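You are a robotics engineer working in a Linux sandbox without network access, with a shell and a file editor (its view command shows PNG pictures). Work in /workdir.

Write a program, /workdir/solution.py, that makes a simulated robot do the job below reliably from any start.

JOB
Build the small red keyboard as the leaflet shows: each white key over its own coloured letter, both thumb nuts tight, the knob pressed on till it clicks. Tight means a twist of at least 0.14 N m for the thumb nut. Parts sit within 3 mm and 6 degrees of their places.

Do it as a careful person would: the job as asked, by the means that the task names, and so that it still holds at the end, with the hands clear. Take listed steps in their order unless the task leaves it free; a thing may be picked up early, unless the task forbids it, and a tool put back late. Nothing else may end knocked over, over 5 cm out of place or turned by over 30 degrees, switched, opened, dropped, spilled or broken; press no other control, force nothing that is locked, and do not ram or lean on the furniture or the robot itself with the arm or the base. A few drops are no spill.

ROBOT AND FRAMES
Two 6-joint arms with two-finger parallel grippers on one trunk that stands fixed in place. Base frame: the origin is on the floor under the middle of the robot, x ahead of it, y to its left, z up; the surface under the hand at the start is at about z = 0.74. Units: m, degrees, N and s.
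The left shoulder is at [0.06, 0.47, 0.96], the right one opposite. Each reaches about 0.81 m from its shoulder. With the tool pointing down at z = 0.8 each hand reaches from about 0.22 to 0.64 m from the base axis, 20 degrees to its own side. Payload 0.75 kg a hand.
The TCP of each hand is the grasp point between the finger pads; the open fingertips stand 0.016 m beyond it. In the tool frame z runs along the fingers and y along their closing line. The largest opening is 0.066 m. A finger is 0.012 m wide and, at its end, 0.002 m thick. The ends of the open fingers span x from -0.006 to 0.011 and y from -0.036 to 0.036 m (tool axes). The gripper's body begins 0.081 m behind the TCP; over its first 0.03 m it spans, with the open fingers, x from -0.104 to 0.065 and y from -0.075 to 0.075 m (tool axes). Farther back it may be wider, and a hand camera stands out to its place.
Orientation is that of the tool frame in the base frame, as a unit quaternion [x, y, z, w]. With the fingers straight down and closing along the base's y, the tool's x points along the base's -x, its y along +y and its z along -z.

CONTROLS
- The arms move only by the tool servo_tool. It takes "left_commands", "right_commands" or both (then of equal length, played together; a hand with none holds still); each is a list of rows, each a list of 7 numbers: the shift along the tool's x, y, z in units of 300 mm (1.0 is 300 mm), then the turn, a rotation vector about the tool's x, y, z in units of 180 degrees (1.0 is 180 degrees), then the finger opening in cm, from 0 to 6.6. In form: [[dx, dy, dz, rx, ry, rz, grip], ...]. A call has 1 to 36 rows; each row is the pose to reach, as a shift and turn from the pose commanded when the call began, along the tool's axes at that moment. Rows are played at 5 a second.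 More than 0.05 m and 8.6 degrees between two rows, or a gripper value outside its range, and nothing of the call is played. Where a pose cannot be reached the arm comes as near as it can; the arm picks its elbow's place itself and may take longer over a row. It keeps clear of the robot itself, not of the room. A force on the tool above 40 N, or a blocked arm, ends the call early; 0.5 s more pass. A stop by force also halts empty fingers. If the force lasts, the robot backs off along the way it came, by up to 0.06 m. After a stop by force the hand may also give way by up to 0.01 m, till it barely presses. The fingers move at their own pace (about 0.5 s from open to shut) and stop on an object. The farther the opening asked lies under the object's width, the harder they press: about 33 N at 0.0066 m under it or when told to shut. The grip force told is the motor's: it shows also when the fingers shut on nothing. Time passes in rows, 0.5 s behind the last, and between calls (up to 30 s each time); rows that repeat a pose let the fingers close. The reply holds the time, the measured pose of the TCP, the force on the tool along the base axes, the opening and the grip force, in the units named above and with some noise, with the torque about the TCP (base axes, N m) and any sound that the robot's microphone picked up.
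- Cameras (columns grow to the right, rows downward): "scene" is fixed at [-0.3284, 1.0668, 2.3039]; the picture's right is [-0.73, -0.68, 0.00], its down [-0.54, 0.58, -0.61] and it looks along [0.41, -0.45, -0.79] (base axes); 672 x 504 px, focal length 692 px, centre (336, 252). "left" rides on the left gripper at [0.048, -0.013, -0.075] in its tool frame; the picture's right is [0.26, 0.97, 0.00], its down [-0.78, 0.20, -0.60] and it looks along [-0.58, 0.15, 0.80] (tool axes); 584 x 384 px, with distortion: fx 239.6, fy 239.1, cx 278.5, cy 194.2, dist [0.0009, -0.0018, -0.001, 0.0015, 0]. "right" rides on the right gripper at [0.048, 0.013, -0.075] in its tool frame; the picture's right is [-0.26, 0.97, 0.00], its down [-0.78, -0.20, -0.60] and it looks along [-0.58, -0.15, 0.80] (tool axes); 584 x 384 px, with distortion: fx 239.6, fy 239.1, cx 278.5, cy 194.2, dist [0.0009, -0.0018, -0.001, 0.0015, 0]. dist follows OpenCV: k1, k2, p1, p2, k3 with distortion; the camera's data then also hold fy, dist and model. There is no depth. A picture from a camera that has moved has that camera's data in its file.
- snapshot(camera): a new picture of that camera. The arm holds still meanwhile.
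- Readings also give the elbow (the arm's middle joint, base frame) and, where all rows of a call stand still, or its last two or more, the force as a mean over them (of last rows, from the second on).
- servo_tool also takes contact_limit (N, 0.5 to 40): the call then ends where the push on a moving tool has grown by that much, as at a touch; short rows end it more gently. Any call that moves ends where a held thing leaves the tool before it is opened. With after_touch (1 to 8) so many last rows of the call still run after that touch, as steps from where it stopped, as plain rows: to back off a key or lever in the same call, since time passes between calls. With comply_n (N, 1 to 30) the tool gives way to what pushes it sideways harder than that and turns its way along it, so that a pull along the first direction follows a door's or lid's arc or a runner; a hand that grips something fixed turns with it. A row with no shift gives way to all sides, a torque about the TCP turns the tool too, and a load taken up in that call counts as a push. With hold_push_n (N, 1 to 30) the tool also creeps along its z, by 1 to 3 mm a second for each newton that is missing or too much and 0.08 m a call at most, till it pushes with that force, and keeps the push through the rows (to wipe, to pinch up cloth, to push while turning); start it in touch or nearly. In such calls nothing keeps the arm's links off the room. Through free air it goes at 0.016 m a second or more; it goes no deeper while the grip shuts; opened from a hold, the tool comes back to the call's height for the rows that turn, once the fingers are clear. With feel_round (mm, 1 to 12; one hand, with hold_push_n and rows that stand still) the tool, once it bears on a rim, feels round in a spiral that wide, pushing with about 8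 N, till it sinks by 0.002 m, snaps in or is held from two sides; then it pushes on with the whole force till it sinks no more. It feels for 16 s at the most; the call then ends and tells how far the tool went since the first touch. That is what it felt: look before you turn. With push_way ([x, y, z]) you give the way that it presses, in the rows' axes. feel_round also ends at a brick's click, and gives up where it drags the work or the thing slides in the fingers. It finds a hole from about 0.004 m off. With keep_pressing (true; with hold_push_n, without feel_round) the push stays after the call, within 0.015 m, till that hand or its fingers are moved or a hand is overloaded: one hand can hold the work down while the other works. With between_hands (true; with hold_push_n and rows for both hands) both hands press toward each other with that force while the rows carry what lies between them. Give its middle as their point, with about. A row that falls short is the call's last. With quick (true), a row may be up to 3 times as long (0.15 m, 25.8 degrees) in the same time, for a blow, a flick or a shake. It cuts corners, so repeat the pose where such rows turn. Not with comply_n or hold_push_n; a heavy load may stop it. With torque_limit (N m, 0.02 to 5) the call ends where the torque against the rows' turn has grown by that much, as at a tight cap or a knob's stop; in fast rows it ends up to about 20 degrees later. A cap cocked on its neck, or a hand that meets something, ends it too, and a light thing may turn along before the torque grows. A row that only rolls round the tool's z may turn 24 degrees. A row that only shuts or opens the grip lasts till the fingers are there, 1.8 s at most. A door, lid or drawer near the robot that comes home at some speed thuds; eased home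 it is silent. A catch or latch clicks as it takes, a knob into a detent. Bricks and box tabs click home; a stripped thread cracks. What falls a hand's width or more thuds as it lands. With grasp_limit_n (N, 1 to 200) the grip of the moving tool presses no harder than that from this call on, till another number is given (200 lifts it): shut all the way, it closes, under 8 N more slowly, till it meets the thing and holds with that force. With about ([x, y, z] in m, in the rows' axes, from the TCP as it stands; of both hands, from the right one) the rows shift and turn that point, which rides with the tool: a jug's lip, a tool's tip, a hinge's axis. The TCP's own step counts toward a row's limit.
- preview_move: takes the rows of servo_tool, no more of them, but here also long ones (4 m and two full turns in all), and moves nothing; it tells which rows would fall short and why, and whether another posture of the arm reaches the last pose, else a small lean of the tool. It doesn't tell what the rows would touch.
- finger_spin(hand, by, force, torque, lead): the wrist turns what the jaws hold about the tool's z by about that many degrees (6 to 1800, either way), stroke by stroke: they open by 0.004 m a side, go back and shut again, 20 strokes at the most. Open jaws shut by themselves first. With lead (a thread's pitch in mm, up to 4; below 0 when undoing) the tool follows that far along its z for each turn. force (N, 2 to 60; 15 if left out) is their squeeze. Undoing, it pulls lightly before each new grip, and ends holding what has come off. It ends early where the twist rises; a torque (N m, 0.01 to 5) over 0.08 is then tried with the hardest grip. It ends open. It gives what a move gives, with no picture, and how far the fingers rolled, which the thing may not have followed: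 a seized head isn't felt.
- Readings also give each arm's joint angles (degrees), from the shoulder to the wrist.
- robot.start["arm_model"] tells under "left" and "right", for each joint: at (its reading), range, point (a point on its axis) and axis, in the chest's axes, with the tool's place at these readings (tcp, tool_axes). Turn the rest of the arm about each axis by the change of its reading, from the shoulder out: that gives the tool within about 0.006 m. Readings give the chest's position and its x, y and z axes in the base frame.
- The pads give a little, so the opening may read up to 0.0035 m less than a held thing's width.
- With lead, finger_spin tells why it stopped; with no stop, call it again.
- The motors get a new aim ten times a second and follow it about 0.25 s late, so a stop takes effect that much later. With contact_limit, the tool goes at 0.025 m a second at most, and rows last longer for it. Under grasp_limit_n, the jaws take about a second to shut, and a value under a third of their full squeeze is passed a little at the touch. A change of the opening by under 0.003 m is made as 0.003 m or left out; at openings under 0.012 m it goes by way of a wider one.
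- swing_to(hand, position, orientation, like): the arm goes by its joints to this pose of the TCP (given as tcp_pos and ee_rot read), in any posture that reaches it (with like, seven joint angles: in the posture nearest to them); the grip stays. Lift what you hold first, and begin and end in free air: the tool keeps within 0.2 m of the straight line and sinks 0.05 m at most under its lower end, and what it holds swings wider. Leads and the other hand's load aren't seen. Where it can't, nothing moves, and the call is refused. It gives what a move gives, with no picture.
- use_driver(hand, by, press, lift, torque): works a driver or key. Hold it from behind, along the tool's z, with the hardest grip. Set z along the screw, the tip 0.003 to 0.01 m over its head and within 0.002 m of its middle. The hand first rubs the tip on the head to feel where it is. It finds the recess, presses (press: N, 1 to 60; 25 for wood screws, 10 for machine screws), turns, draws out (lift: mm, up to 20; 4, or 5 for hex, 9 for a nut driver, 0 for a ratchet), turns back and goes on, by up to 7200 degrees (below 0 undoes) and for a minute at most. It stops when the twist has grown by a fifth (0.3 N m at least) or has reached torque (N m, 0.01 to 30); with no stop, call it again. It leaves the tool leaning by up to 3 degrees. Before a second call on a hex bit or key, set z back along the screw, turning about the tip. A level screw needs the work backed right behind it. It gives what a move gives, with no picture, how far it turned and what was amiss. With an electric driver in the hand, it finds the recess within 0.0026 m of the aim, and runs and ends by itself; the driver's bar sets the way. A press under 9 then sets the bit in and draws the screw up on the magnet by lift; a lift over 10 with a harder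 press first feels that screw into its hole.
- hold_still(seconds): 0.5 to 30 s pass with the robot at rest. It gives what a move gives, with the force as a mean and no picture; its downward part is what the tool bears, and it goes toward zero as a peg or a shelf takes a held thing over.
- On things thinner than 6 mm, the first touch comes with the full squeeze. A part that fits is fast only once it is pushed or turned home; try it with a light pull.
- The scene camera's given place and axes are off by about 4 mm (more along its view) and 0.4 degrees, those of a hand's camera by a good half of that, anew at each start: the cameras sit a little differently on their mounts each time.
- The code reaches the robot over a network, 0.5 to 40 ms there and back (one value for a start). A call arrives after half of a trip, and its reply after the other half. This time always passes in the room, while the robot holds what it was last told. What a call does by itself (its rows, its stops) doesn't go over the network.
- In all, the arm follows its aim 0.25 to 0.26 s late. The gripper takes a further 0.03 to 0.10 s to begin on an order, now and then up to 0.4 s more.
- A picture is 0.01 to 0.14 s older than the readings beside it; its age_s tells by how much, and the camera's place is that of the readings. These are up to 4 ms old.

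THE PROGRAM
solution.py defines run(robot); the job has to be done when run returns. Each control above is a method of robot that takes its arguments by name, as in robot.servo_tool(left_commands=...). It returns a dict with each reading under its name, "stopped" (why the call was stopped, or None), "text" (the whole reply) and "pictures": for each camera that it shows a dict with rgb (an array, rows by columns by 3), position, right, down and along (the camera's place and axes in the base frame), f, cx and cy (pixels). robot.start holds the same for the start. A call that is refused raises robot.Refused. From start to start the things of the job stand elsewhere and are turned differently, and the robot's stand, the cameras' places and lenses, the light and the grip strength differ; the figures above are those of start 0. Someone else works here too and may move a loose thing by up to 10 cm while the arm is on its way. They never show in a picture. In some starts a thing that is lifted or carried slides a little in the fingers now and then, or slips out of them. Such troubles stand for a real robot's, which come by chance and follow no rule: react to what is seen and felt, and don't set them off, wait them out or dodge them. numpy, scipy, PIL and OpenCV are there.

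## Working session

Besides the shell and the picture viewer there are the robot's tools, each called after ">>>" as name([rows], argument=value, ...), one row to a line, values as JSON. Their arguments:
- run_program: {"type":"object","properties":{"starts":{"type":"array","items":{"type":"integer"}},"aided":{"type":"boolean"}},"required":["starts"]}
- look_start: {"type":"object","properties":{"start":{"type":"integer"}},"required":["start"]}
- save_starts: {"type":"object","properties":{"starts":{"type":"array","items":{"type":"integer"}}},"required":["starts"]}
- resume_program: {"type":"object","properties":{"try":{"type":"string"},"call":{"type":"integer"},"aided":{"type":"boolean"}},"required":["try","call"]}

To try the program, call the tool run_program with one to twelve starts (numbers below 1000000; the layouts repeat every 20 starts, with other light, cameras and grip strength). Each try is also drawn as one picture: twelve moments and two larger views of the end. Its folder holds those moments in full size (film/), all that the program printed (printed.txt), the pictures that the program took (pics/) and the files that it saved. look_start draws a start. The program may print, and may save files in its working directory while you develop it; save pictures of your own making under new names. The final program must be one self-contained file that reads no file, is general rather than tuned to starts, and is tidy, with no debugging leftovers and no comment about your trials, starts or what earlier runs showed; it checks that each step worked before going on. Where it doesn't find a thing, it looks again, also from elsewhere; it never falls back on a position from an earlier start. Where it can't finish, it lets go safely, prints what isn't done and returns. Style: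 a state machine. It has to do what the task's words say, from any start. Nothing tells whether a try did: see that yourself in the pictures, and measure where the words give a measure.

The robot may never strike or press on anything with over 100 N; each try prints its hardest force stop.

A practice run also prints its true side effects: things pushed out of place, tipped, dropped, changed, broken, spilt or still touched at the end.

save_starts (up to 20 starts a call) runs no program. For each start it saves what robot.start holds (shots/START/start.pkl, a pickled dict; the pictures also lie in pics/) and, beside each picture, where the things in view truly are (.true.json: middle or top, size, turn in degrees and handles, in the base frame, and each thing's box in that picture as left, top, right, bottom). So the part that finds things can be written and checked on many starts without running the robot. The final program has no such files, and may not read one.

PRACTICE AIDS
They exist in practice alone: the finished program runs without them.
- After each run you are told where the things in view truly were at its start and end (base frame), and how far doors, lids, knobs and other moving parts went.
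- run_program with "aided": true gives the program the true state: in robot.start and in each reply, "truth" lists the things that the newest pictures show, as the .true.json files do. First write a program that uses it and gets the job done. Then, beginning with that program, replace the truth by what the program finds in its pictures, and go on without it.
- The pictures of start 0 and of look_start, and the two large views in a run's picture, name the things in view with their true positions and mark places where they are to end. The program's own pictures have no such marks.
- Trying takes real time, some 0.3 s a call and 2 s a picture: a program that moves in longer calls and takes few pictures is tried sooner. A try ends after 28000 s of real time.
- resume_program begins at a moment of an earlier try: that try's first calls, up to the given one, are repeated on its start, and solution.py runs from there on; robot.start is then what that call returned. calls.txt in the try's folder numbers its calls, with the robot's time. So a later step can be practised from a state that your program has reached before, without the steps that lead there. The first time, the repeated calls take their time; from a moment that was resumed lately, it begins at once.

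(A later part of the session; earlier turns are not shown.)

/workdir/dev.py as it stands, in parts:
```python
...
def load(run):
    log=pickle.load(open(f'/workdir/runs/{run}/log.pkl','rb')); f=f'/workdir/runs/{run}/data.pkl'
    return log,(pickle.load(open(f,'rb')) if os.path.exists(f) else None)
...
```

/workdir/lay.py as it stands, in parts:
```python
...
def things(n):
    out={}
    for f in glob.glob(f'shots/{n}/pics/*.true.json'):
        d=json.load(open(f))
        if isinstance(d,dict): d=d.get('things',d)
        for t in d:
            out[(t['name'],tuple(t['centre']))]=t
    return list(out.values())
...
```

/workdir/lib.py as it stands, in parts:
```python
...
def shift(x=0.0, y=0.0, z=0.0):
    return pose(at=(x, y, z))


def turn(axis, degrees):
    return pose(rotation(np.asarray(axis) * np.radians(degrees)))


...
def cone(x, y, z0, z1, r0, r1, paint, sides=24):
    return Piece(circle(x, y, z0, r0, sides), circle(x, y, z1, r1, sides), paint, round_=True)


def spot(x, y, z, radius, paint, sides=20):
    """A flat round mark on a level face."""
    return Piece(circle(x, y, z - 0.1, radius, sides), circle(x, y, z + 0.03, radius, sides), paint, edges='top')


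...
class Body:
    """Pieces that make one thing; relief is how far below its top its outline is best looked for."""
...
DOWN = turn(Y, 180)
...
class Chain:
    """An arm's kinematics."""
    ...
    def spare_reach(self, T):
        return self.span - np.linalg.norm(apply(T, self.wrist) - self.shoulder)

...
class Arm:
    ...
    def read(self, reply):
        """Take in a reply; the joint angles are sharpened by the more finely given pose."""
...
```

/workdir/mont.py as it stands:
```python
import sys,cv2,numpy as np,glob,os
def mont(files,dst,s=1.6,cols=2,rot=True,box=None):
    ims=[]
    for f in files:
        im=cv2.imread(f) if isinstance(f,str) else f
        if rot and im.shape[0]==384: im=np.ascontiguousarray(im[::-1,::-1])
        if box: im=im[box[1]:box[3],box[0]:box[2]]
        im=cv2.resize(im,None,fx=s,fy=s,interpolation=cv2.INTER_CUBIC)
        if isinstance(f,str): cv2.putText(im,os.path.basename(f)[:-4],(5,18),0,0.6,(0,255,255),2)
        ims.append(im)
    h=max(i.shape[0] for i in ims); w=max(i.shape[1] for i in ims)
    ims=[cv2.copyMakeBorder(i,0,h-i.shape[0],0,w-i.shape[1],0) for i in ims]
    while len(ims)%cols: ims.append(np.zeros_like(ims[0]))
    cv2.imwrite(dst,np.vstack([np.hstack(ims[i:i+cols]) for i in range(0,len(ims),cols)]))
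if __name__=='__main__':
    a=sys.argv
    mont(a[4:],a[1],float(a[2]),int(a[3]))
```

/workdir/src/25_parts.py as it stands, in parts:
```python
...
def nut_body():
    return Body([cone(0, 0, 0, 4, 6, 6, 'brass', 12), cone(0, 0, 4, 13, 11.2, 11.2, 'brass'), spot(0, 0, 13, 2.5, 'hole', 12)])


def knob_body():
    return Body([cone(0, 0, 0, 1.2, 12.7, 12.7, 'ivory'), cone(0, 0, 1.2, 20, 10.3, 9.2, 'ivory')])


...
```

```bash
cd /workdir && cat src/55_calibration.py src/60_bench.py; cat mk.sh rec.py x_common.py x_survey.py
```

```text
class Sighting:
    """A thing's pose as one picture shows it."""

    def __init__(self, picture, thing, found):
        self.picture, self.thing, self.seen = picture, thing, inverse(picture.camera) @ found.pose
        floor = stiffness(0.15, 0.12) if thing.kind == 'case' else stiffness([0.4, 0.4, 1], 0.5)
        self.information = np.linalg.inv(np.linalg.inv(found.information + stiffness(50, 20)) + np.linalg.inv(floor))
        self.root, self.misfit = np.linalg.cholesky(self.information).T, 0.0


def calibrate(arms, sightings):
    """Fit the arms' joint offsets, their cameras' seats and the sighted things' poses; gives the sightings that agree."""
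    usual = np.tile(np.r_[np.radians([1.5, 0.5, 0.7, 3, 3, 4]), [2.0] * 3, np.radians([0.25] * 3)], len(arms))
    groups = {}
    for sighting in sightings:
        groups.setdefault(sighting.thing, []).append(sighting)
    origins = {thing: levelled(thing.pose) if thing.kind in ('case', 'board') else thing.pose for thing in groups}
    priors = {thing: stiffness([200, 200, 0.5], [0.05, 0.05, 60]) if thing.kind in ('case', 'board')
              else stiffness(50, 20) for thing in groups}

    def misfits(x):
        for arm, own in zip(arms, x.reshape(-1, 12)):
            arm.offsets, arm.mount = own[:6], arm.told_mount @ from_twist(own[6:])
        for picture in {sighting.picture for sighting in sightings}:
            picture.arm.placed(picture)
        rows = [x / usual]
        for thing, group in groups.items():
            twists = [to_twist(inverse(origins[thing]) @ one.picture.camera @ one.seen) for one in group]
            mean = np.linalg.solve(priors[thing] + sum(one.information for one in group),
                                   sum(one.information @ twist for one, twist in zip(group, twists)))
            thing.pose = origins[thing] @ from_twist(mean)
            rows.append(np.sqrt(priors[thing]) @ mean)
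            for one, twist in zip(group, twists):
                rows.append(one.root @ (twist - mean))
                one.misfit = np.linalg.norm(rows[-1])
        return np.concatenate(rows)

    known = np.ravel([np.r_[arm.offsets, to_twist(inverse(arm.told_mount) @ arm.mount)] for arm in arms])
    misfits(least_squares(misfits, known, x_scale=usual, loss='soft_l1', f_scale=2, ftol=1e-4, max_nfev=12).x)
    worst = max(sighting.misfit for sighting in sightings)
    if worst > 7 and len(sightings) > 3:
        return calibrate(arms, [sighting for sighting in sightings if sighting.misfit < max(7, 0.7 * worst)])
    return sightings


# ---------------------------------------------------------------------------
# The bench: what is known to lie where, and how the hands get about over it.
# ---------------------------------------------------------------------------

TRAVEL_HEIGHT = 855.0
TIP = np.array([7.5, 0, 16])
PALM = np.array(rectangle(-104, 65, -75, 75, -81) + rectangle(-104, 65, -75, 75, -140) + rectangle(25, 65, -35, 35, -60), float)


class Bench:
    def __init__(self, robot):
        self.robot = robot
        self.left, self.right = self.arms = Arm(robot, 'left'), Arm(robot, 'right')
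        self.case = Thing('case', shift(420, self.left.tool[1, 3], TABLE) @ turn(Z, -90))
        self.things, self.boards, self.sightings = [], [], []

    def scene(self, without=None):
        return [(thing.body, thing.pose) for thing in self.things + [self.case] if thing is not without]

    def overreach(self, T):
        """How far the palm gets into the room behind the kit, where the leaflet leans."""
        points = apply(T, PALM)
        return max(0.0, (points[:, 0] - self.case.pose[0, 3] - 120 - 0.3 * (points[:, 2] - TABLE)).max())

    def park(self, arm):
        side = np.sign(arm.chain.shoulder[1])
        if side * arm.tool[1, 3] < 380:
            self.rise(arm)
            arm.move(shift(340, 430 * side, 950) @ DOWN)

    def over(self, arm, T):
        """The pose at travel height over another, drawn in as far as the arm's reach asks."""
        T = shift(z=max(0.0, TRAVEL_HEIGHT - T[2, 3])) @ T
        return shift(*unit(T[:3, 3] - arm.chain.shoulder) * min(0.0, 1.2 * (arm.chain.spare_reach(T) - 6))) @ T

    def rise(self, arm):
        if arm.tool[2, 3] < TRAVEL_HEIGHT - 15:
            arm.move(self.over(arm, arm.tool), pace=15)

    def travel(self, arm, T):
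        """Go to a pose by way of the travel height, with the other arm out of the way."""
        other = self.right if arm is self.left else self.left
        if abs(T[1, 3] - other.tool[1, 3]) < 450:
            self.park(other)
        self.rise(arm)
        return arm.move(self.over(arm, T), T)

    def view(self, arm, target, yaw=0.0, tilt=0.0, distance=180.0):
        """The viewpoint on a target that is nearest to the wished one and safe to reach; or None."""
        changes = product(range(-180, 180, 20), range(-50, 31, 10), (1, 1.25, 1.5))
        for more_yaw, more_tilt, farther in sorted(changes, key=lambda c: abs(c[0]) / 30 + abs(c[1]) / 10 + 6 * c[2]):
            T = arm.viewpoint(target, yaw + more_yaw, tilt + more_tilt, distance * farther)
            if T[2, 3] > 835 and -50 < tilt + more_tilt < 35 and not self.overreach(T) and arm.posture(T) is not None:
                return T
        return None

    def look_at(self, arm, target, *wish):
        """A picture of a target; from where the hand is, if it can get to no better place."""
        T = self.view(arm, target, *wish)
        if T is not None:
            self.travel(arm, T)
        return arm.look()

    def nearest_arm(self, point):
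        return min(self.arms, key=lambda arm: np.linalg.norm(arm.chain.shoulder - point))

    def sight_case(self, picture):
        """Search a picture for the case, and let what is found improve the calibration."""
        first = not self.sightings
        found = None if first else find_case(picture, [self.case.pose], self.scene(self.case))
        found = found or find_case(picture, level_guesses([picture], self.case, *((200, 32) if first else (60, 8))))
        found = found or find_case(picture, aim_guesses(picture, self.case.pose))
        if found:
            self.case.pose = found.pose if first else self.case.pose
            self.sightings = calibrate(self.arms, self.sightings + [Sighting(picture, self.case, found)])
        if not found or self.sightings[-1].picture is not picture: log('cal', picture.arm.side, found and '%.2f %d' % (found.score, found.extent), len(self.sightings))

    def measure(self, arm, wishes):
        """Calibrate an arm on the case from several sides. Gives the pictures."""
        pictures = []
        for point, *wish in wishes:
            pictures.append(self.look_at(arm, apply(self.case.pose, (*point, 20)), *wish))
            self.sight_case(pictures[-1])
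        if sum(one.picture.arm is arm for one in self.sightings) < 2:
            raise Trouble(f'the {arm.side} camera does not make out the case')
        return pictures


#!/bin/bash
# development build: modules + an experiment + the recorder
cd /workdir; cat src/[0-9]*.py "$@" rec.py > solution.py; python -c "import ast;ast.parse(open('solution.py').read())"
import pickle, time, traceback
np.set_printoptions(precision=2, suppress=True, linewidth=170)
class Recorder:
    def __init__(s, robot):
        s.robot, s.start, s.Refused, s.log = robot, robot.start, robot.Refused, [('start', {}, robot.start)]
    def __getattr__(s, name):
        def call(**kw):
            r = getattr(s.robot, name)(**kw); s.log.append((name, kw, r)); return r
        return call
    def save(s): pickle.dump(s.log, open('log.pkl', 'wb'))
    def __reduce__(s): return (str, ('robot',))
def run(robot):
    rec = Recorder(robot); t = time.time(); c = time.process_time()
    try: main(rec)
    except BaseException: print(traceback.format_exc()[-1500:])
    finally: rec.save(); print('calls', len(rec.log) - 1, 'real %.0f cpu %.0f' % (time.time() - t, time.process_time() - c))
import sys, types
OFFSET = [0]
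def share_module():
    mod = types.ModuleType(__name__); mod.__dict__.update(globals()); sys.modules[__name__] = mod
def save(robot, **kw):
    share_module(); n = len(robot.log) - 1 + OFFSET[0]; pickle.dump(kw, open(f'state_{n}.pkl', 'wb')); print('saved at call', n)
def restore(robot, path):
    share_module(); s = pickle.load(open('/workdir/runs/' + path, 'rb'))
    OFFSET[0] = int(path.split('_')[-1][:-4])
    for a in s['arms']: a.robot = robot
    return s
def log(*a): print(*a)
def _get(s): d = dict(s.__dict__); d['rgb'] = s.rgb.astype('u1'); return d
def _set(s, d): s.__dict__.update(d); s.rgb = d['rgb'].astype('f4')
Picture.__getstate__, Picture.__setstate__ = _get, _set
DATA = []
def tw(T): t = to_twist(T); return np.r_[t[:3], np.degrees(t[3:])]
def snap(robot, L, tag, **kw):
    p = L.look(); DATA.append(dict(tag=tag, i=len(robot.log) - 1, camera=p.camera, tool=p.tool, gap=L.gap, **kw)); return p
def note(**kw): DATA[-1].update(kw)
def dump(): pickle.dump(DATA, open('data.pkl', 'wb'))
def grasp_at(point, yaw): return shift(*point) @ turn(Z, yaw) @ DOWN @ shift(*-TIP)
LEFT_VIEWS = [((0, -20), 0, 5, 260), ((0, -20), 30, 15, 230), ((-20, 0), 65, 20, 200), ((0, -20), 0, 30, 190),
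              ((0, -20), -20, -20, 190), ((20, 0), -80, -10, 200), ((0, 0), -60, 30, 190), ((-50, -40), 0, 0, 160), ((50, -40), 0, 0, 160)]
RIGHT_VIEWS = [((40, -20), 60, -20, 340), ((40, -20), 100, -20, 320), ((70, -30), 70, -40, 260), ((70, -30), 20, -10, 340)]
SURVEY = [(200, -70, 0), (200, 60, 0), (315, 70, 0), (430, 60, 0), (430, -70, 0), (315, -70, 0)]
def main(robot):
    B = Bench(robot); L, R = B.arms
    try:
        B.sight_case(L.picture(robot.start['pictures']['left']))
        C = B.measure(L, LEFT_VIEWS)
        P = [B.look_at(L, apply(B.case.pose, (-x, y, 15)), yaw, 10, 220) for x, y, yaw in SURVEY]
        C += B.measure(R, RIGHT_VIEWS)
        P += [B.look_at(R, apply(B.case.pose, (x, y, 15)), yaw, 10, 220) for x, y, yaw in SURVEY]
        E = [B.look_at(R, apply(B.case.pose, (300, 10, 15)), *w) for w in ((-60, 25, 200), (70, -20, 190), (150, 10, 200), (0, -20, 160))]
        print([np.degrees(a.offsets) for a in B.arms], np.array([s.misfit for s in B.sightings]).round(0))
        save(robot, arms=B.arms, B=B, P=P, C=C, E=E)
    finally: dump()
```

```bash
cd /workdir && cat dev.py t_det.py t_ref.py lay.py t_nd.py t_v3.py
```

```text
import glob,pickle,sys,time,json
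_src=''.join(open(f).read() for f in sorted(glob.glob('/workdir/src/[0-9]*.py')))
open('/workdir/lib.py','w').write(_src)
from lib import *
np.set_printoptions(precision=2, suppress=True, linewidth=170)
from mont import mont
def read_camera(p): return pose(Rotation.from_matrix(np.array([p['right'],p['down'],p['along']]).T).as_matrix(),np.array(p['position'])*1000)
def read_tool(r,side): return pose(Rotation.from_quat(r[side+'_ee_rot']).as_matrix(),np.array(r[side+'_tcp_pos'])*1000)
def mm(T): T=T.copy(); T[:3,3]*=1000; return T
def tw(T): t=to_twist(T); return np.r_[t[:3],np.degrees(t[3:])]
def draw(pic,things,others=(),s=2,gamma=0.75,box=None,label=None):
    im=cv2.resize(((np.clip(pic.rgb[...,::-1],0,255)/255)**gamma*255).astype('u1'),None,fx=s,fy=s,interpolation=cv2.INTER_CUBIC)
    for i,(b,T) in enumerate(things):
        e=Edges(pic,b,T,list(things[:i])+list(things[i+1:])+list(others),3)
        if not len(e.points): continue
        m,sure=attraction(e.places,e.strengths,0.8)
        for p,su in zip(e.pixels,sure):
            cv2.circle(im,tuple(int(round(x*16)) for x in (p+.5)*s-.5),int(8*s**.5),(0,255,0) if su>0.5 else (0,0,255),-1,cv2.LINE_AA,4)
    if pic.size[1]==384: im=np.ascontiguousarray(im[::-1,::-1])
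    if box: im=np.ascontiguousarray(im[int(box[1]*s):int(box[3]*s),int(box[0]*s):int(box[2]*s)])
    if label is not None: cv2.putText(im,str(label),(5,20),0,0.6,(0,255,255),2)
    return im
def sheet(ims,name='v/a.png',cols=2): mont(ims,'/workdir/'+name,1,cols,rot=False)
def param_fit(make,par,items,iters=8,sig=2.0,verbose=True):
    """items: dicts with pics, T, prior, others, key. make(par,key)->Body. Joint fit of par and poses."""
    par=dict(par); names=list(par); p0=np.array([par[n] for n in names]); keys={it['key'] for it in items}
    for k in range(iters):
        B={key:make(par,key) for key in keys}; dB={}
        for key in keys:
            d=[]
            for n in names:
                b=make({**par,n:par[n]+1e-4},key)
                d.append((b.points-B[key].points)/1e-4 if b.points.shape==B[key].points.shape else 0*B[key].points)
            dB[key]=np.array(d)
        H=np.eye(len(names))/sig**2; g=-(np.array([par[n] for n in names])-p0)/sig**2; sp=max(0.8,2.0*0.7**k); back=[]; sc=[]
        for it in items:
            it.setdefault('anchor',it['T']); A=np.zeros((6+len(names),)*2); b=np.zeros(6+len(names)); fo=ex=1e-9
            for pic in it['pics']:
                e=Edges(pic,B[it['key']],it['T'],it.get('others',()),np.ceil(2*sp+1))
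                if not len(e.points): continue
                m,su=attraction(e.places,e.strengths,sp); J=e.jacobian(it['T']); J=np.c_[J,np.einsum('nj,pnj->np',J[:,:3],dB[it['key']][:,e.index])]
                w=e.weight*su/0.7**2; A+=J.T@(J*w[:,None]); b+=J.T@(w*m); fo+=e.weight@su; ex+=e.weight.sum()
            A[:6,:6]+=it['prior']; b[:6]-=it['prior']@to_twist(inverse(it['anchor'])@it['T']); Ai=np.linalg.inv(A[:6,:6])
            H+=A[6:,6:]-A[6:,:6]@Ai@A[:6,6:]; g+=b[6:]-A[6:,:6]@Ai@b[:6]; back.append((Ai,A[:6,6:],b[:6])); it['score']=fo/ex
        d=np.linalg.solve(H,g)*1.3
        for n,x in zip(names,d): par[n]+=x
        for it,(Ai,A,b) in zip(items,back): it['T']=it['T']@from_twist(Ai@(b-A@d))
    sd=np.sqrt(np.diag(np.linalg.inv(H)))
    if verbose: print(' '.join('%s=%.2f(%.2f)'%(n,par[n],s) for n,s in zip(names,sd))); print('scores',np.array([it['score'] for it in items]))
    return par
def finger_blocks(gap,m=2.5):
    out=[]
    for sg in (1,-1):
        y=lambda a,b:sorted((sg*(gap/2+a),sg*(gap/2+b)))
        out.append(Piece(rectangle(-17-m,25+m,*y(2,27+m),-58),rectangle(3-m,12+m,*y(-m,2+m),16+m),'finger',edges=None))
        out.append(Piece(rectangle(-17-m,34,*y(3.5,27+m),-58),rectangle(0,31,*y(1.5,27+m),-38),'finger',edges=None))
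        out.append(Piece(rectangle(-20,25,*y(4,27+m),-90),rectangle(-17-m,25,*y(4,27+m),-58),'finger',edges=None))
    return Body(out)
import os
class Rb: pass
def load(run):
    log=pickle.load(open(f'/workdir/runs/{run}/log.pkl','rb')); f=f'/workdir/runs/{run}/data.pkl'
    return log,(pickle.load(open(f,'rb')) if os.path.exists(f) else None)
def picture_of(log,d):
    data=list(log[d['i']][2]['pictures'].values())[0]
    p=Picture(data,d['camera'],[(finger_body(d['gap'],2.0),d['tool'])]); p.tool=d['tool']; return p
sys.modules['<run_path>']=sys.modules['lib']
def survey(run):
    log,D=load(run); B=pickle.load(open(glob.glob(f'/workdir/runs/{run}/state_*.pkl')[0],'rb'))['B']
    P=[picture_of(log,d) for d in D if d['tag']=='survey']
    for p,d in zip(P,D): p.side=d['side']
    return log,B,P
def bgr(c,gamma=.75): return ((np.clip(c[...,::-1],0,255)/255)**gamma*255).astype('u1')
def _set(s, d): s.__dict__.update(d); s.rgb = d['rgb'].astype('f4')
Picture.__setstate__=_set
def state(run,k=-1): return pickle.load(open(sorted(glob.glob(f'/workdir/runs/{run}/state_*.pkl'),key=lambda f:int(f.split('_')[-1][:-4]))[k],'rb'))
from dev import *
import lib,lay
lib.log=lambda *a: print('    ',*a) if len(a[-1]) and a[-1][0]>.42 else None
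KIT=list(NOTES)+['black']*5+['rail','nut','nut','knob']
def check(n,case,found,verbose=True):
    tr=lay.things(n%20); c=[t for t in tr if 'case' in t['name']][0]; G=shift(c['centre'][0]*1000,c['centre'][1]*1000,740)@turn(Z,c['yaw'])@inverse(case); out=[]
    for th in found:
        m=apply(G,th.middle); t=min(tr,key=lambda t:np.linalg.norm(np.array(t['centre'])*1000-m)); e=m-np.array(t['centre'])*1000
        dy=wrapped(heading((G@th.pose)[:3,0])-t['yaw']) if th.kind not in('nut','knob','rail') else 0
        out.append('%s %.0f/%.0f'%(th.kind[:2],100*getattr(th,'score',0),100*getattr(th,'next',0))+(' E%.0f'%np.linalg.norm(e) if 4<np.linalg.norm(e)<20 else '')+(' YAW%.0f'%dy if abs(dy)>3 else '')+(' t%.0f'%degrees_between(th.pose[:3,2],Z) if th.pose[2,2]<.997 else ''))
    print(n,len(found),'|'.join(out))
def data(n):
    s=state(f'024_start{n}'); B=s['B']; A=s['P']+s['C'][9:]+s['E']
    for p in A+s['C']: p.arm.placed(p)
    return s,B,A
def refs(B,A):
    for arm,x in zip(B.arms,(-310,310)):
        c,s=flattened([p for p in A if p.arm is arm],level_grid(np.r_[apply(B.case.pose,(x,0,0))[:2],746],90,4)); t=tone(c[s]); arm.ref=np.median(t[t[:,2]>np.median(t[:,2])],0)
if __name__=='__main__':
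  for n in map(int,sys.argv[1:]):
    B,A,_=pickle.load(open(f'/tmp/ref{n}.pkl','rb')); t=time.time(); refs(B,A); OPTIONS.clear()
    areas=[([p for p in A if p.arm is arm],apply(B.case.pose,(x,0,0)),220) for arm,x in zip(B.arms,(-320,320))]
    found=detect(areas,KIT,[B.case],lambda p:746,UPRIGHT); rest=list(KIT)
    for th in found: rest.remove(th.kind)
    found+=detect(areas,rest,[B.case]+found,lambda p:746,TOPPLED)
    for th in found:
        option=[o for o,k in OPTIONS if o.pose is th.pose][0]; th.score=option.score
        th.next=max([o.score for o,k in OPTIONS if (k!=th.kind or k=='black' and apart(o.pose,th.pose)[1]>90) and np.linalg.norm(o.pose[:3,3]-th.pose[:3,3])<30],default=0)
    print('%.0fs'%(time.time()-t),end=' '); check(n,B.case.pose,found)
    pickle.dump([(t.kind,t.pose) for t in found],open(f'/tmp/found{n}.pkl','wb')); pickle.dump([(k,o.pose,o.score,o.parts) for o,k in OPTIONS],open(f'/tmp/opt{n}.pkl','wb'))
from t_det import *
def refine(B,pictures,keys):
    scene=[(t.body,t.pose) for t in keys+[B.case]]; new=[]
    for key in keys:
        others=[(t.body,t.pose) for t in keys+[B.case] if t is not key]
        for p in best_views(pictures,key.body,key.pose,7):
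            f=fit([p],key.body,key.pose,stiffness(6,2),others,14)
            if f.score>.7 and f.extent>45: new.append(Sighting(p,key,f))
    kept=[s for s in B.sightings if s.thing is B.case]
    B.sightings=calibrate(B.arms,kept+new)
    for p in pictures: p.arm.placed(p)
    return len(new)+len(kept),len(B.sightings)
if __name__=='__main__':
  lib.log=lambda *a:None
  for n in map(int,sys.argv[1:]):
    s,B,A=data(n); t=time.time(); areas=[([p for p in A if p.arm is arm],apply(B.case.pose,(x,0,0)),220) for arm,x in zip(B.arms,(-320,320))]
    keys=[Thing(k,T) for k,T in pickle.load(open(f'/tmp/found{n}.pkl','rb')) if k in NOTES and T[2,2]>.9]
    for it in range(2):
        o=[a.offsets.copy() for a in B.arms]; c=refine(B,A,keys)
        print(n,c,'%.0fs'%(time.time()-t),[np.degrees(a.offsets-x).round(1) for a,x in zip(B.arms,o)],'misfit %.1f'%np.median([x.misfit for x in B.sightings if x.thing is not B.case]),tw(inverse(B.right.told_mount)@B.right.mount).round(1))
    check(n,B.case.pose,keys)
    pickle.dump((B,A,keys),open(f'/tmp/ref{n}.pkl','wb'))
import pickle,json,glob,numpy as np,cv2
def things(n):
    out={}
    for f in glob.glob(f'shots/{n}/pics/*.true.json'):
        d=json.load(open(f))
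        if isinstance(d,dict): d=d.get('things',d)
        for t in d:
            out[(t['name'],tuple(t['centre']))]=t
    return list(out.values())
if __name__=='__main__':
    print(json.dumps(things(0)[:2]))
    ims=[]
    for n in range(20):
        im=np.full((240,560,3),40,np.uint8)
        P=lambda x,y:(int((820-y)*0.46),int((660-x)*0.46))
        for t in things(n):
            c=np.array(t['centre'])*1000; s=np.array(t['size'])*1000; a=np.radians(t['yaw']); R=np.array([[np.cos(a),-np.sin(a)],[np.sin(a),np.cos(a)]])
            pts=np.array([P(*(c[:2]+R@(np.array(k)*s[:2]/2))) for k in [(-1,-1),(1,-1),(1,1),(-1,1)]])
            col=(0,0,200) if 'case' in t['name'] else (255,255,255) if s[1]>100 and 'key' in t['name'] and 'rail' not in t['name'] else (0,200,255) if 'nut' in t['name'] else (255,0,255) if 'knob' in t['name'] else (40,100,160) if 'rail' in t['name'] else (255,150,0)
            cv2.polylines(im,[pts],True,col,1,cv2.LINE_AA)
            if 'piano' in t['name']: cv2.circle(im,P(*(c[:2]+R@[0,-s[1]*.38])),2,col,-1)
        for sg in (1,-1): cv2.circle(im,P(60,470*sg),int(597*.46),(0,120,0),1)
        cv2.putText(im,str(n),(5,20),0,.7,(0,255,255),2); cv2.rectangle(im,(0,0),(559,239),(90,90,90),1)
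        ims.append(im)
    ims.append(np.zeros_like(ims[0]))
    cv2.imwrite('v/a.png',np.vstack([np.hstack(ims[i:i+3]) for i in range(0,21,3)]))
from t_det import *
def mk(p,key):
    if key=='nut': return Body([cone(0,0,0,p['ch'],p['cr'],p['cr'],'brass',12),cone(0,0,p['ch'],p['h'],p['r'],p['r'],'brass'),spot(0,0,p['h'],p['hr'],'hole',12)])
    return Body([cone(0,0,0,p['s'],p['sr'],p['sr'],'ivory'),cone(0,0,p['s'],p['kh'],p['r0'],p['r1'],'ivory')])
items=[]; kn=[]; ims=[]
for n in range(8,20):
    B,A,_=pickle.load(open(f'/tmp/ref{n}.pkl','rb')); refs(B,A); F=[Thing(k,T) for k,T in pickle.load(open(f'/tmp/found{n}.pkl','rb'))]; P=[p for p in A if p.arm is B.right]
    if n in (9,12):
        pt=np.array((368,176,751) if n==9 else (294,-26,750),float); sc=scene_of([t for t in F+[B.case] if np.linalg.norm(t.middle-pt)>20]); 
        fs=[fit_part(P,'nut',shift(*pt)@turn(Z,a)@turn(Y,b)@shift(z=-6.5),sc,stiffness(5,15)) for a in range(0,360,45) for b in (30,60,90,120)]
        fs.sort(key=lambda f:-f.score); print([(round(f.score,2),int(degrees_between(f.pose[:3,2],Z)),int(heading(f.pose[:3,2]))) for f in fs[:8]])
        for p in best_views(P,BODIES['nut'],fs[0].pose,5): items.append(dict(pics=[p],T=fs[0].pose,prior=stiffness(1.5,3),others=sc,key='nut'))
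    for th in F:
        if th.kind in ROUND and n not in (9,12): (items if th.kind=='nut' else kn).append(dict(pics=best_views(P,th.body,th.pose,4),T=th.pose,prior=stiffness([2,2,.7],.7 if th.pose[2,2]>.999 else 4),others=scene_of([t for t in F if t is not th]),key=th.kind))
p=param_fit(mk,dict(ch=4,cr=6,h=13,r=11.2,hr=2.5),items)
for it in items[:10]+kn[:2]:
    pic=it['pics'][0]; c=pic.size-pic.project(apply(it['T'],(0,0,8))); c=np.clip(c,35,pic.size-35); ims.append(draw(pic,[(mk(p,'nut') if it['key']=='nut' else BODIES['knob'],it['T'])],[],s=4.7,box=(*(c-35),*(c+35))))
print([round(it['T'][2,3],1) for it in items[10:]])
p=param_fit(mk,dict(s=1.2,sr=12.7,kh=20,r0=10.3,r1=9.2),kn); print([round(it['T'][2,3],1) for it in kn])
sheet(ims,cols=6)
from t_det import *
ims=[]
for a in sys.argv[1:]:
    n,i=map(int,a.split(':')); B,A,_=pickle.load(open(f'/tmp/ref{n}.pkl','rb')); F=[Thing(k,T) for k,T in pickle.load(open(f'/tmp/found{n}.pkl','rb'))]; th=F[i]; sc=scene_of([t for t in F+[B.case] if t is not th])
    side=B.arms[int(apply(inverse(B.case.pose),th.middle)[0]>0)]
    for p in best_views([p for p in A if p.arm is side],th.body,th.pose,3):
        c=p.size-p.project(apply(th.pose,th.body.centre)); c=np.clip(c,75,p.size-75)
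        ims.append(draw(p,[(th.body,th.pose)],sc,s=2.2,gamma=.6,box=(*(c-75),*(c+75)),label=a+' %d'%A.index(p)))
sheet(ims,cols=6)
```

```bash
cd /workdir && cat x_keys.py x_nut3.py x_nut4.py; ls /tmp/*.pkl; ls runs | tail -20
```

```text
def main(robot):
    L, R = Arm(robot, 'left'), Arm(robot, 'right')
    R.move(shift(330, -330, 960) @ DOWN)
    case = quick_cal(robot, L); placed = []
    tr = {tuple(t['centre']): t for name, kw, r in robot.log for t in r.get('truth') or []}.values()
    c = [t for t in tr if 'case' in t['name']][0]; C = shift(c['centre'][0] * 1000, c['centre'][1] * 1000, 740) @ turn(Z, c['yaw'])
    G = shift(*(case[:3, 3] - C[:3, 3])); G = case @ inverse(C)
    left = sorted([t for t in tr if t['centre'][1] > c['centre'][1] + .1 and 'piano' in t['name']], key=lambda t: t['centre'][1])
    kinds = ['E', 'black', 'B', 'black', 'C', 'black', 'G']
    things = [[k, G @ shift(t['centre'][0] * 1000, t['centre'][1] * 1000, 746) @ turn(Z, t['yaw'])] for k, t in zip(kinds, left)]
    t = [t for t in tr if 'rail' in t['name']][0]; things.append(['rail', G @ shift(t['centre'][0] * 1000, t['centre'][1] * 1000, 746) @ turn(Z, (t['yaw'] + 180) % 180 - 180)])
    blacks = [-73.1, -44.4, 49.6]
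    try:
      for th in [things[i] for i in (4, 0, 6, 2, 1, 3, 5, 7)]:
        kind, T = th; body = BODIES[kind]; things = [x for x in things if x is not th]
        others = [(BODIES[k], U) for k, U in things]
        if kind == 'black': g, width, seat, holes, touch, rel = grasp_at((0, -10, 22.5), 90), 11.7, shift(blacks.pop(0), 5, BED), [(0, 31.5, 0), (0, -26.5, 0)], 19, 1
        elif kind == 'rail': g, width, seat, holes, touch, rel = grasp_at((-23, 0, 5), 180), 22, shift(0, PIN_ROW, DECK), [(-108, 0, 0), (108, 0, 0)], 23.5, 1
        else: g, width, seat, holes, touch, rel = grasp_at((0, -30, 13), 90), 22.2, shift(WHITE_PLACES[kind], -20, BED), [(sum(TAILS[kind]) / 2, 56.5, 0), (0, -35.5, 0)], 19, 9
        L.opening = 66
        L.move(shift(z=max(0, 860 - L.tool[2, 3])) @ L.tool, L.viewpoint(apply(T, body.centre), heading(T[:3, 1]) - 90 * (kind == 'rail'), 0, 170))
        p = snap(robot, L, 'see', kind=kind); f = fit([p], body, T, stiffness([4, 4, .7], [.5, .5, 2]), others, 8); T = f.pose; note(T=T, score=f.score)
        L.opening = width + 16
        L.move(shift(z=35) @ T @ g); p2 = snap(robot, L, 'over', kind=kind); f = fit([p, p2], body, T, stiffness([4, 4, 1], [.5, .5, 2]), others, 4); T = f.pose; note(T=T, score=f.score)
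        L.move(shift(z=12) @ T @ g, pace=8); L.ease(T @ g, [TIP]); e = tw(inverse(T @ g) @ L.tool); L.grip(0); gap = L.gap
        held = inverse(L.tool) @ T
        L.move(shift(z=45) @ L.tool, pace=15); p = snap(robot, L, 'held', kind=kind)
        f = fit([p], body, p.tool @ inverse(g), stiffness(1.5, 1), others, 6); held = inverse(p.tool) @ f.pose; note(T=f.pose, score=f.score)
        print(kind, 'grasp err', e[:3], 'gap %.1f' % gap, 'held', tw(g @ held), '%.2f %d' % (f.score, f.extent))
        scene = lambda: [(BODIES[k], case @ U) for k, U in placed]
        goal = lambda h: case @ shift(z=h) @ seat @ inverse(held)
        L.move(shift(z=860 - L.tool[2, 3]) @ L.tool, goal(touch + 50), goal(touch + 22), pace=22)
        p = snap(robot, L, 'hover', kind=kind)
        f = fit([p], body, p.tool @ held, stiffness(1.5, 1), scene() + [(CASE, case)], 4); h2 = inverse(p.tool) @ f.pose
        fc = fit([p], CASE, case, stiffness([1.5, 1.5, .3], [.05, .05, .4]), scene() + [(body, f.pose)], 4); note(T=f.pose, score=f.score, case=fc.pose, placed=list(placed))
        print('  held change', tw(inverse(held) @ h2), '%.2f' % f.score, 'case change', tw(inverse(case) @ fc.pose), '%.2f %d' % (fc.score, fc.extent)); held, case = h2, fc.pose
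        guides = apply(held, holes); offs = []
        for h in (15, 9, 4): L.ease(goal(touch + h), guides); offs.append(L.off(goal(0), guides))
        for k in range(5):
            if offs[-1] < .5: break
            L.ease(goal(touch + 3.5), guides); offs.append(L.off(goal(0), guides))
        L.ease(goal(touch - 7), guides, learn=0); e1 = tw(inverse(case @ seat) @ L.tool @ held)
        L.ease(goal(rel), guides, learn=0); e2 = tw(inverse(case @ seat) @ L.tool @ held)
        p = snap(robot, L, 'down', kind=kind); f = fit([p], body, p.tool @ held, stiffness(1.5, 2), scene() + [(CASE, case)], 6); note(T=f.pose, score=f.score, case=case, placed=list(placed))
        print('  offs', np.array(offs), e1[:3], e2[:3], 'seen', tw(inverse(case @ seat) @ f.pose), '%.2f' % f.score)
        L.grip(width + 6); L.move(shift(z=25) @ L.tool, pace=12); L.opening = 66
        L.move(L.viewpoint(apply(case @ seat, body.centre), 0, 0, 170)); p = snap(robot, L, 'done', kind=kind)
        f = fit([p], body, case @ seat, stiffness(3, 2), scene() + [(CASE, case)], 6); note(T=f.pose, score=f.score, case=case, placed=list(placed))
        print('  seated', tw(inverse(case @ seat) @ f.pose), '%.2f' % f.score); placed.append((kind, seat))
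    finally: dump()
def main(robot):
    B = restore(robot, '015_start10/state_63.pkl')['B']; B.robot = robot; L, R = B.arms; L.read(robot.start)
    try:
        th, seat, top, depth = B.things[2], shift(-108, PIN_ROW, DECK + 14), 59, 4
        RAIL = shift(0, PIN_ROW, DECK); BUILT = Body(CASE.pieces + [p.moved(RAIL) for p in BODIES['rail'].pieces[:1]])
        body = th.body; g = shift(0, 0, depth + 16) @ DOWN; T = pose(at=th.pose[:3, 3]) @ turn(Z, -60)
        L.opening = 40; B.travel(L, shift(z=35) @ T @ g); L.settle(shift(z=14) @ T @ g, [TIP], .8); L.move(T @ g, pace=4, learn=0); L.grip(0); held = inverse(L.tool) @ T; held[1, 3] = 0
        B.rise(L)
        goal = lambda h, yaw=90 + 115: B.case @ shift(*seat[:2, 3], h) @ turn(Z, yaw) @ inverse(held)
        def where(tag): print(tag, tw(inverse(B.case @ seat) @ L.tool @ held)[:3], 'j5 %.1f lag %.2f' % (np.degrees(L.joints[5]), np.degrees(L.joints[5] - L.aim[5])), L.reading('ft_force'), L.reading('wrist_torque')[2], L.reading('grip_force'), (L.reply['stopped'] or '')[:90], L.reply.get('heard', ''))
        def recase(p, others):
            f = fit([p], BUILT, B.case, stiffness([3, 3, .3], [.05, .05, 1.5]), others, 8); print('      case', tw(inverse(B.case) @ f.pose), '%.2f %d' % (f.score, f.extent), end=' '); B.case = shift(*f.pose[:2, 3], 740) @ turn(Z, heading(f.pose[:3, 0]))
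        B.travel(L, goal(top + 25)); p = snap(robot, L, 'held', kind=th.kind)
        f = fit([p], body, p.tool @ held, stiffness([2, 2, .05], 1), [], 8); print(tw(inverse(held) @ inverse(p.tool) @ f.pose)); held = inverse(p.tool) @ f.pose; recase(p, [(body, f.pose)])
        guides = apply(held, [(0, 0, 0)]); L.settle(goal(top + 3), guides, .4)
        L.move(goal(top - 4.5), pace=1, learn=0); where('on')
        held = pose(held, (0, 0, held[2, 3])); guides = apply(held, [(0, 0, 0)])
        def see(tag, z):
            p = snap(robot, L, tag); recase(p, [(body, B.case @ seat @ shift(z=z))]); f = fit([p], body, B.case @ seat @ shift(z=z), stiffness([.1, .1, 4], [.3, .3, .1]), [(BUILT, B.case)], 6); print('nut z %.1f' % tw(inverse(B.case @ seat) @ f.pose)[2], '%.2f' % f.score)
        for k in range(10):
            L.grip(0, grasp_limit_n=12)
            ok = L.roll(300, 8, torque_limit=0.08); where('turned')
            L.relax(); L.grip(33); L.roll(np.degrees(L.joints[5]) - 125, 23); where('back'); z = max(0, 5.5 - .8 * k); see('back', z)
            L.settle(goal(DECK + 14 + max(z - 2, 1)), guides, .6); L.relax(); where('set')
            if not ok: break
        save(robot, arms=B.arms, B=B, held=held, seat=seat)
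        for k in range(2):
            L.grip(0, grasp_limit_n=200); where('gripped')
            for i in range(12):
                ok = L.roll(10, 1, torque_limit=0.2); where('   tight')
                if not ok: break
            L.relax(); L.grip(33); where('open'); L.roll(np.degrees(L.joints[5]) - 125, 23); see('tight', 0); L.settle(goal(DECK + 15), guides, .6); L.relax()
    finally: dump()
def main(robot):
    S = restore(robot, '019_start10/state_160.pkl'); B = S['B']; B.robot = robot; L, R = B.arms; L.read(robot.start); held, seat = S['held'], S['seat']
    guides = apply(held, [(0, 0, 0)])
    goal = lambda h, yaw=90 + 115: B.case @ shift(*seat[:2, 3], h) @ turn(Z, yaw) @ inverse(held)
    p = L.look(); RAIL = shift(0, PIN_ROW, DECK); BUILT = Body(CASE.pieces + [q.moved(RAIL) for q in BODIES['rail'].pieces[:1]])
    fs = [fit([p], BUILT, B.case @ shift(x, y), stiffness([3, 3, .3], [.05, .05, 1.5]), [(BODIES['nut'], B.case @ seat)], 4) for x in (-2, 0, 2) for y in (-2, 0, 2)]
    f = max(fs, key=lambda f: f.score); print(np.array([f.score for f in fs]), tw(inverse(B.case) @ f.pose)); B.case = shift(*f.pose[:2, 3], 740) @ turn(Z, heading(f.pose[:3, 0]))
    def yaw(): return [t['yaw'] for t in robot.snapshot(camera='left')['truth'] if 'nut' in t['name']]
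    def still():
        r = robot.servo_tool(left_commands=[[0.0] * 6 + [L.opening / 10]] * 8); return r['left_wrist_torque'][2]
    for lim, h in ((0.12, 15), (0.14, 15), (0.17, 15), (0.2, 15), (0.23, 15), (0.26, 15), (0.2, 19), (0.23, 19), (0.14, 15), (0.17, 15)):
        L.settle(goal(DECK + h), guides, .7); L.relax(); L.grip(0, grasp_limit_n=200); j = L.joints[5]
        ok = L.roll(24, 1.5, torque_limit=lim)
        print(lim, h, 'turned %.1f' % np.degrees(j - L.joints[5]), (L.reply['stopped'] or '')[:18], L.reading('wrist_torque')[2], ok and [still(), still()], L.reading('grip_force'), end=' ')
        L.relax(); L.grip(33); print(yaw())
    for lim in (0.2, 0.3):
        L.settle(goal(DECK + 15), guides, .7); L.relax()
        r = robot.finger_spin(hand='left', by=60, force=15, torque=lim, lead=0.8); L.read(r); L.aim = L.joints; print(r['text'].split('chest axes')[1][60:], yaw())
/tmp/found10.pkl
/tmp/found11.pkl
/tmp/found12.pkl
/tmp/found13.pkl
/tmp/found14.pkl
/tmp/found15.pkl
/tmp/found16.pkl
/tmp/found17.pkl
/tmp/found18.pkl
/tmp/found19.pkl
/tmp/found8.pkl
/tmp/found9.pkl
/tmp/opt10.pkl
/tmp/opt11.pkl
/tmp/opt12.pkl
/tmp/opt13.pkl
/tmp/opt14.pkl
/tmp/opt15.pkl
/tmp/opt16.pkl
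/tmp/opt17.pkl
/tmp/opt18.pkl
/tmp/opt19.pkl
/tmp/opt8.pkl
/tmp/opt9.pkl
/tmp/ref10.pkl
/tmp/ref11.pkl
/tmp/ref12.pkl
/tmp/ref13.pkl
/tmp/ref14.pkl
/tmp/ref15.pkl
/tmp/ref16.pkl
/tmp/ref17.pkl
/tmp/ref18.pkl
/tmp/ref19.pkl
/tmp/ref8.pkl
/tmp/ref9.pkl
023_start2
023_start3
023_start4
023_start5
023_start6
023_start7
023_start8
023_start9
024_start10
024_start11
024_start12
024_start13
024_start14
024_start15
024_start16
024_start17
024_start18
024_start19
024_start8
024_start9
```

View /workdir/start0/pics/000_scene.png

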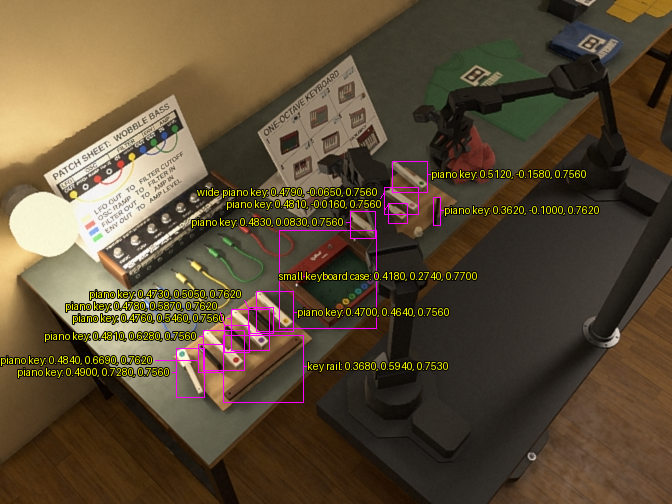

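```bash
cd /workdir && python lay.py >/dev/null; python - <<'E'
import re
s=open('src/25_parts.py').read()
s=s.replace("return Body([cone(0, 0, 0, 4, 6, 6, 'brass', 12), cone(0, 0, 4, 13, 11.2, 11.2, 'brass'), spot(0, 0, 13, 2.5, 'hole', 12)])",
"return Body([cone(0, 0, 3.1, 13, 11.4, 11.4, 'brass'), cone(0, 0, 0, 3.1, 4.7, 4.7, 'brass', 12),\n                 spot(0, 0, 13, 2.45, 'hole', 12)], relief=4)")
s=s.replace("return Body([cone(0, 0, 0, 1.2, 12.7, 12.7, 'ivory'), cone(0, 0, 1.2, 20, 10.3, 9.2, 'ivory')])",
"return Body([cone(0, 0, 2, 19.6, 10.4, 9.5, 'ivory'), cone(0, 0, 0, 2, 12.9, 12.9, 'ivory')], relief=7)")
open('src/25_parts.py','w').write(s)
E
```

```text
(no output)
```

View /workdir/v/a.png

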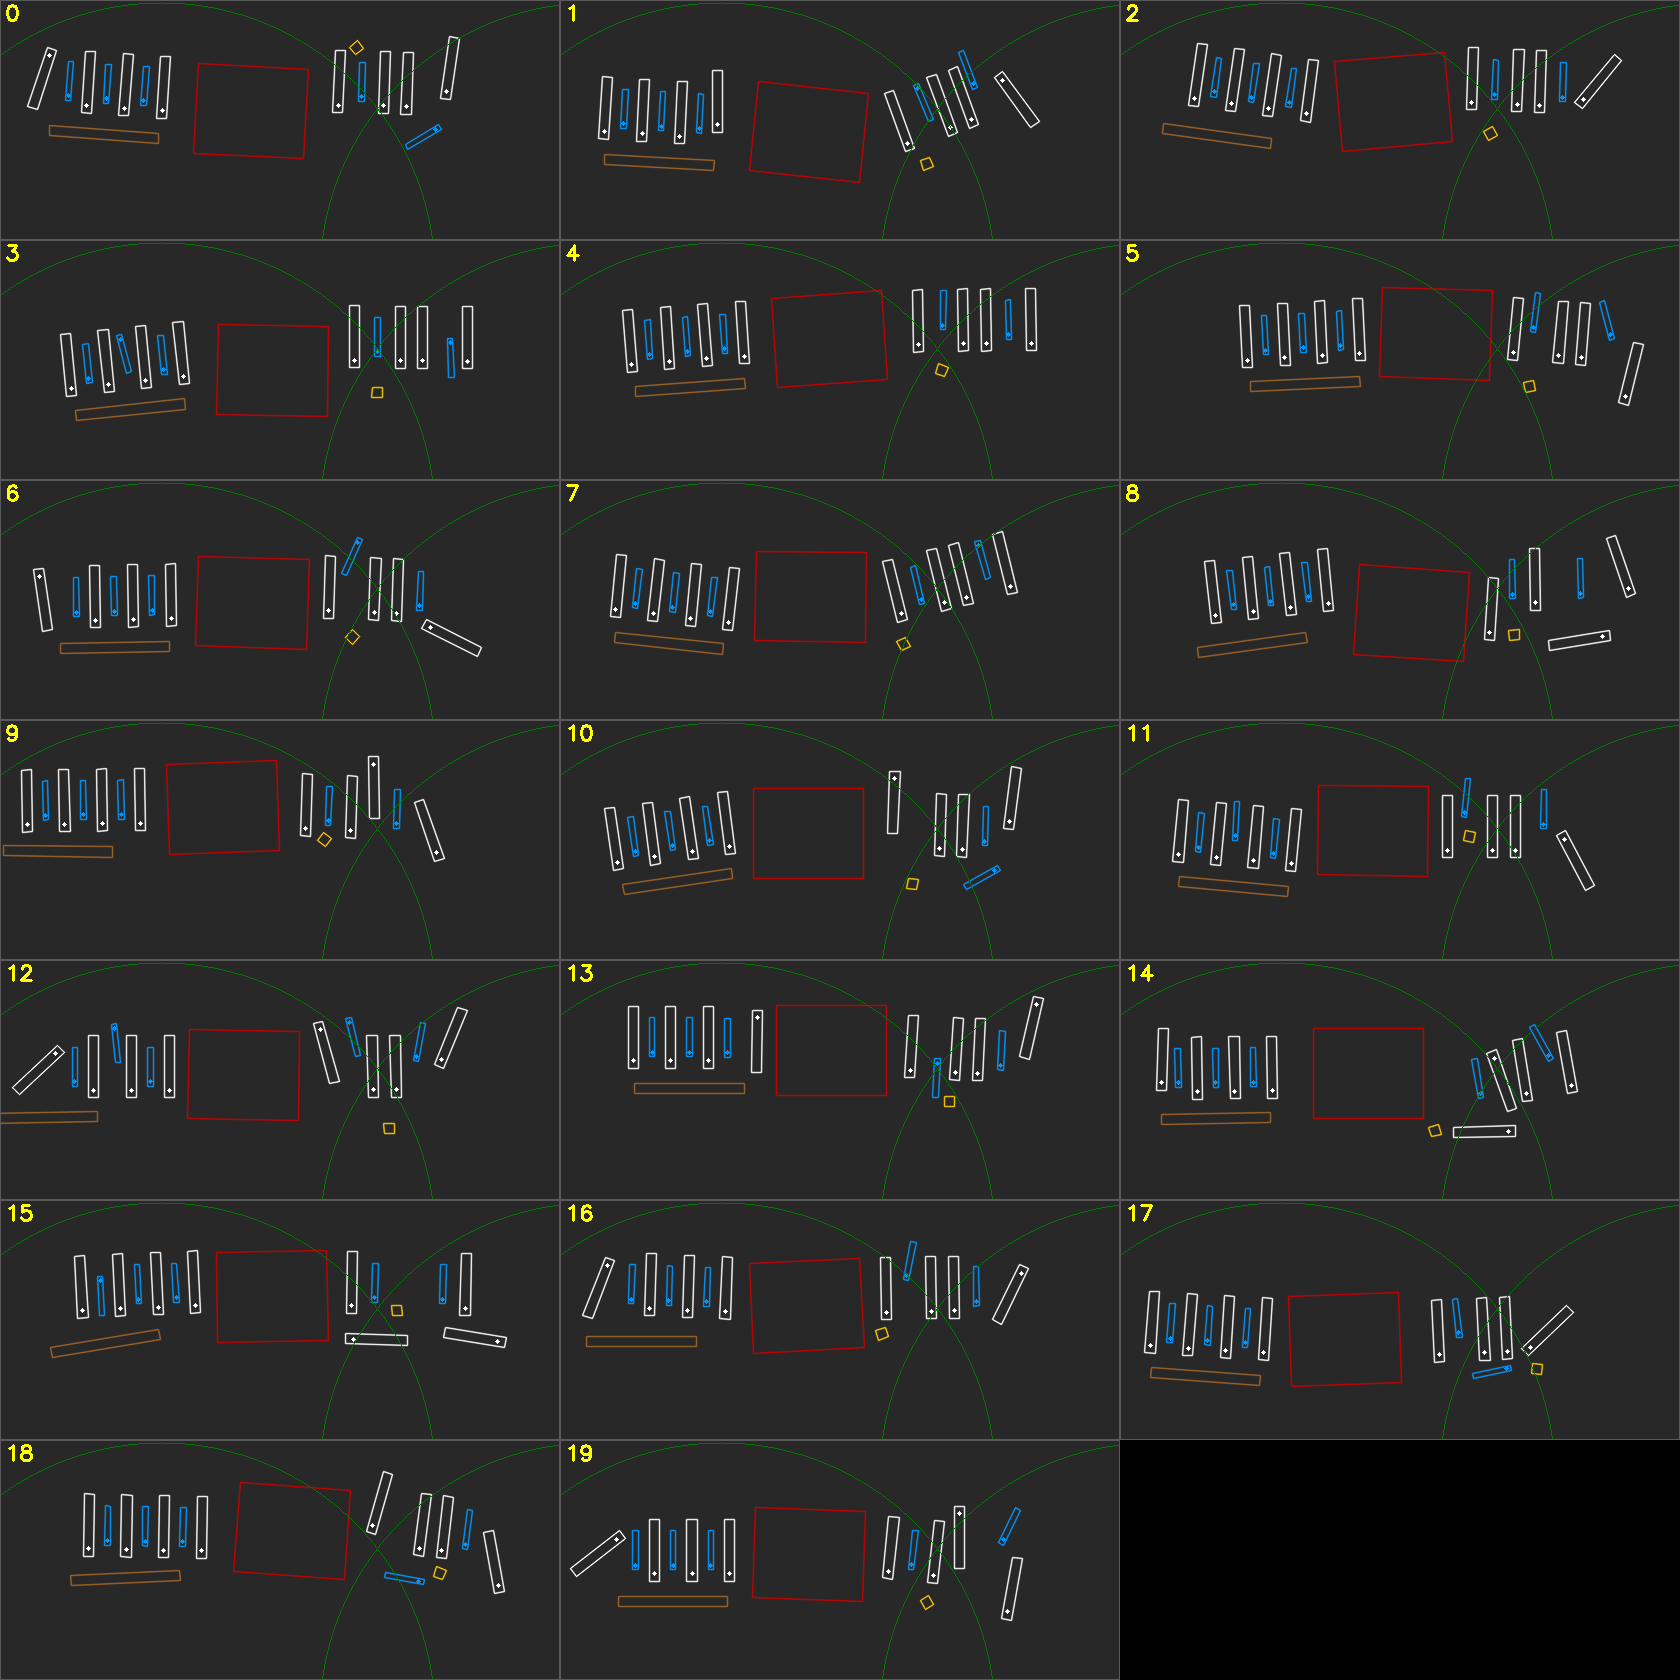

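```bash
cd /workdir && df -h . | tail -1; du -sh runs; ls runs/024_start10 runs/024_start10/pics | head -30; tail -3 runs/024_start10/calls.txt | cut -c1-200; python - <<'E'
from dev import *
import lay
for n in range(20):
    c=[t for t in lay.things(n) if 'case' in t['name']][0]; C=shift(c['centre'][0]*1000,c['centre'][1]*1000,740)@turn(Z,c['yaw'])
    st=pickle.load(open(f'shots/{n}/start.pkl','rb')); ch=Chain(st,'left')
    print(n,[round(ch.spare_reach(C@shift(x,y,z+16)@DOWN)) for x,y,z in ((108,36.5,88),(50,75.5,81),(82,-50,62),(23,36,80))],end='; ')
print(ch.wrist,np.degrees(ch.limits).T)
log=pickle.load(open('runs/024_start10/log.pkl','rb')); print(log[5][2]['text'][-600:]); print(list(log[5][2]))
E
```

```text
/dev/vda        252G  4.2G   77G   6% /
1.8G	runs
runs/024_start10:
calls.txt
data.pkl
film
film.png
log.pkl
pics
printed.txt
solution.py
state_94.pkl

runs/024_start10/pics:
000_left.json
000_left.png
000_right.json
000_right.png
000_scene.json
000_scene.png
005_left.json
005_left.png
008_left.json
008_left.png
012_left.json
012_left.png
016_left.json
016_left.png
020_left.json
020_left.png
025_left.json
025_left.png
92 143.7 s servo_tool
93 144.7 s hold_still
94 144.7 s snapshot
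0 [104, 102, 192, 149]; 1 [145, 143, 232, 190]; 2 [50, 59, 131, 107]; 3 [102, 111, 183, 158]; 4 [52, 59, 134, 106]; 5 [-19, -9, 63, 38]; 6 [120, 121, 206, 168]; 7 [112, 112, 198, 160]; 8 [79, 89, 159, 137]; 9 [88, 80, 178, 126]; 10 [108, 109, 195, 156]; 11 [99, 99, 185, 146]; 12 [118, 116, 205, 163]; 13 [39, 41, 124, 88]; 14 [108, 109, 194, 156]; 15 [47, 51, 131, 98]; 16 [94, 96, 180, 143]; 17 [180, 181, 266, 228]; 18 [15, 18, 101, 65]; 19 [111, 110, 199, 157]; [  -0.11    0.02 -199.74] [[-175. -104.    2. -175. -105. -175.]
 [ 175.   70.  178.  175.  126.  175.]]
t_joint angles: [25.0, 19.6, 0.0, 95.0, 7.2, 76.4, 49.1]
left_elbow: [0.202, 0.4041, 1.2231]
right_tcp_pos: [0.3376, -0.4286, 0.9496]
right_ee_rot: [-0.002, 1.0, 0.007, 0.0]
right_ft_force: [5.7, 1.6, 0.2]
right_mean force: [6.28, 1.68, 0.11]
right_wrist_torque: [-0.07, 0.08, -0.11]
right_finger_gap: 0.0661
right_grip_force: 0.1
right_joint angles: [7.9, -10.5, 0.0, 123.3, 0.8, 67.1, 7.4]
right_elbow: [0.0639, -0.4691, 1.2661]
left joints allow a turn about the tool's z of: [220.0, -120.0]
chest position: [-0.0001, 0.0001, 0.9601]
chest axes: [[1.0, 0.0, 0.0], [0.0, 1.0, 0.0], [0.0, 0.0, 1.0]]
['stopped', 'text', 'time_s', 'left_tcp_pos', 'left_ee_rot', 'left_ft_force', 'left_mean force', 'left_wrist_torque', 'left_finger_gap', 'left_grip_force', 'left_joint angles', 'left_elbow', 'right_tcp_pos', 'right_ee_rot', 'right_ft_force', 'right_mean force', 'right_wrist_torque', 'right_finger_gap', 'right_grip_force', 'right_joint angles', 'right_elbow', "left joints allow a turn about the tool's z of", 'chest position', 'chest axes', 'truth', 'pictures']
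```

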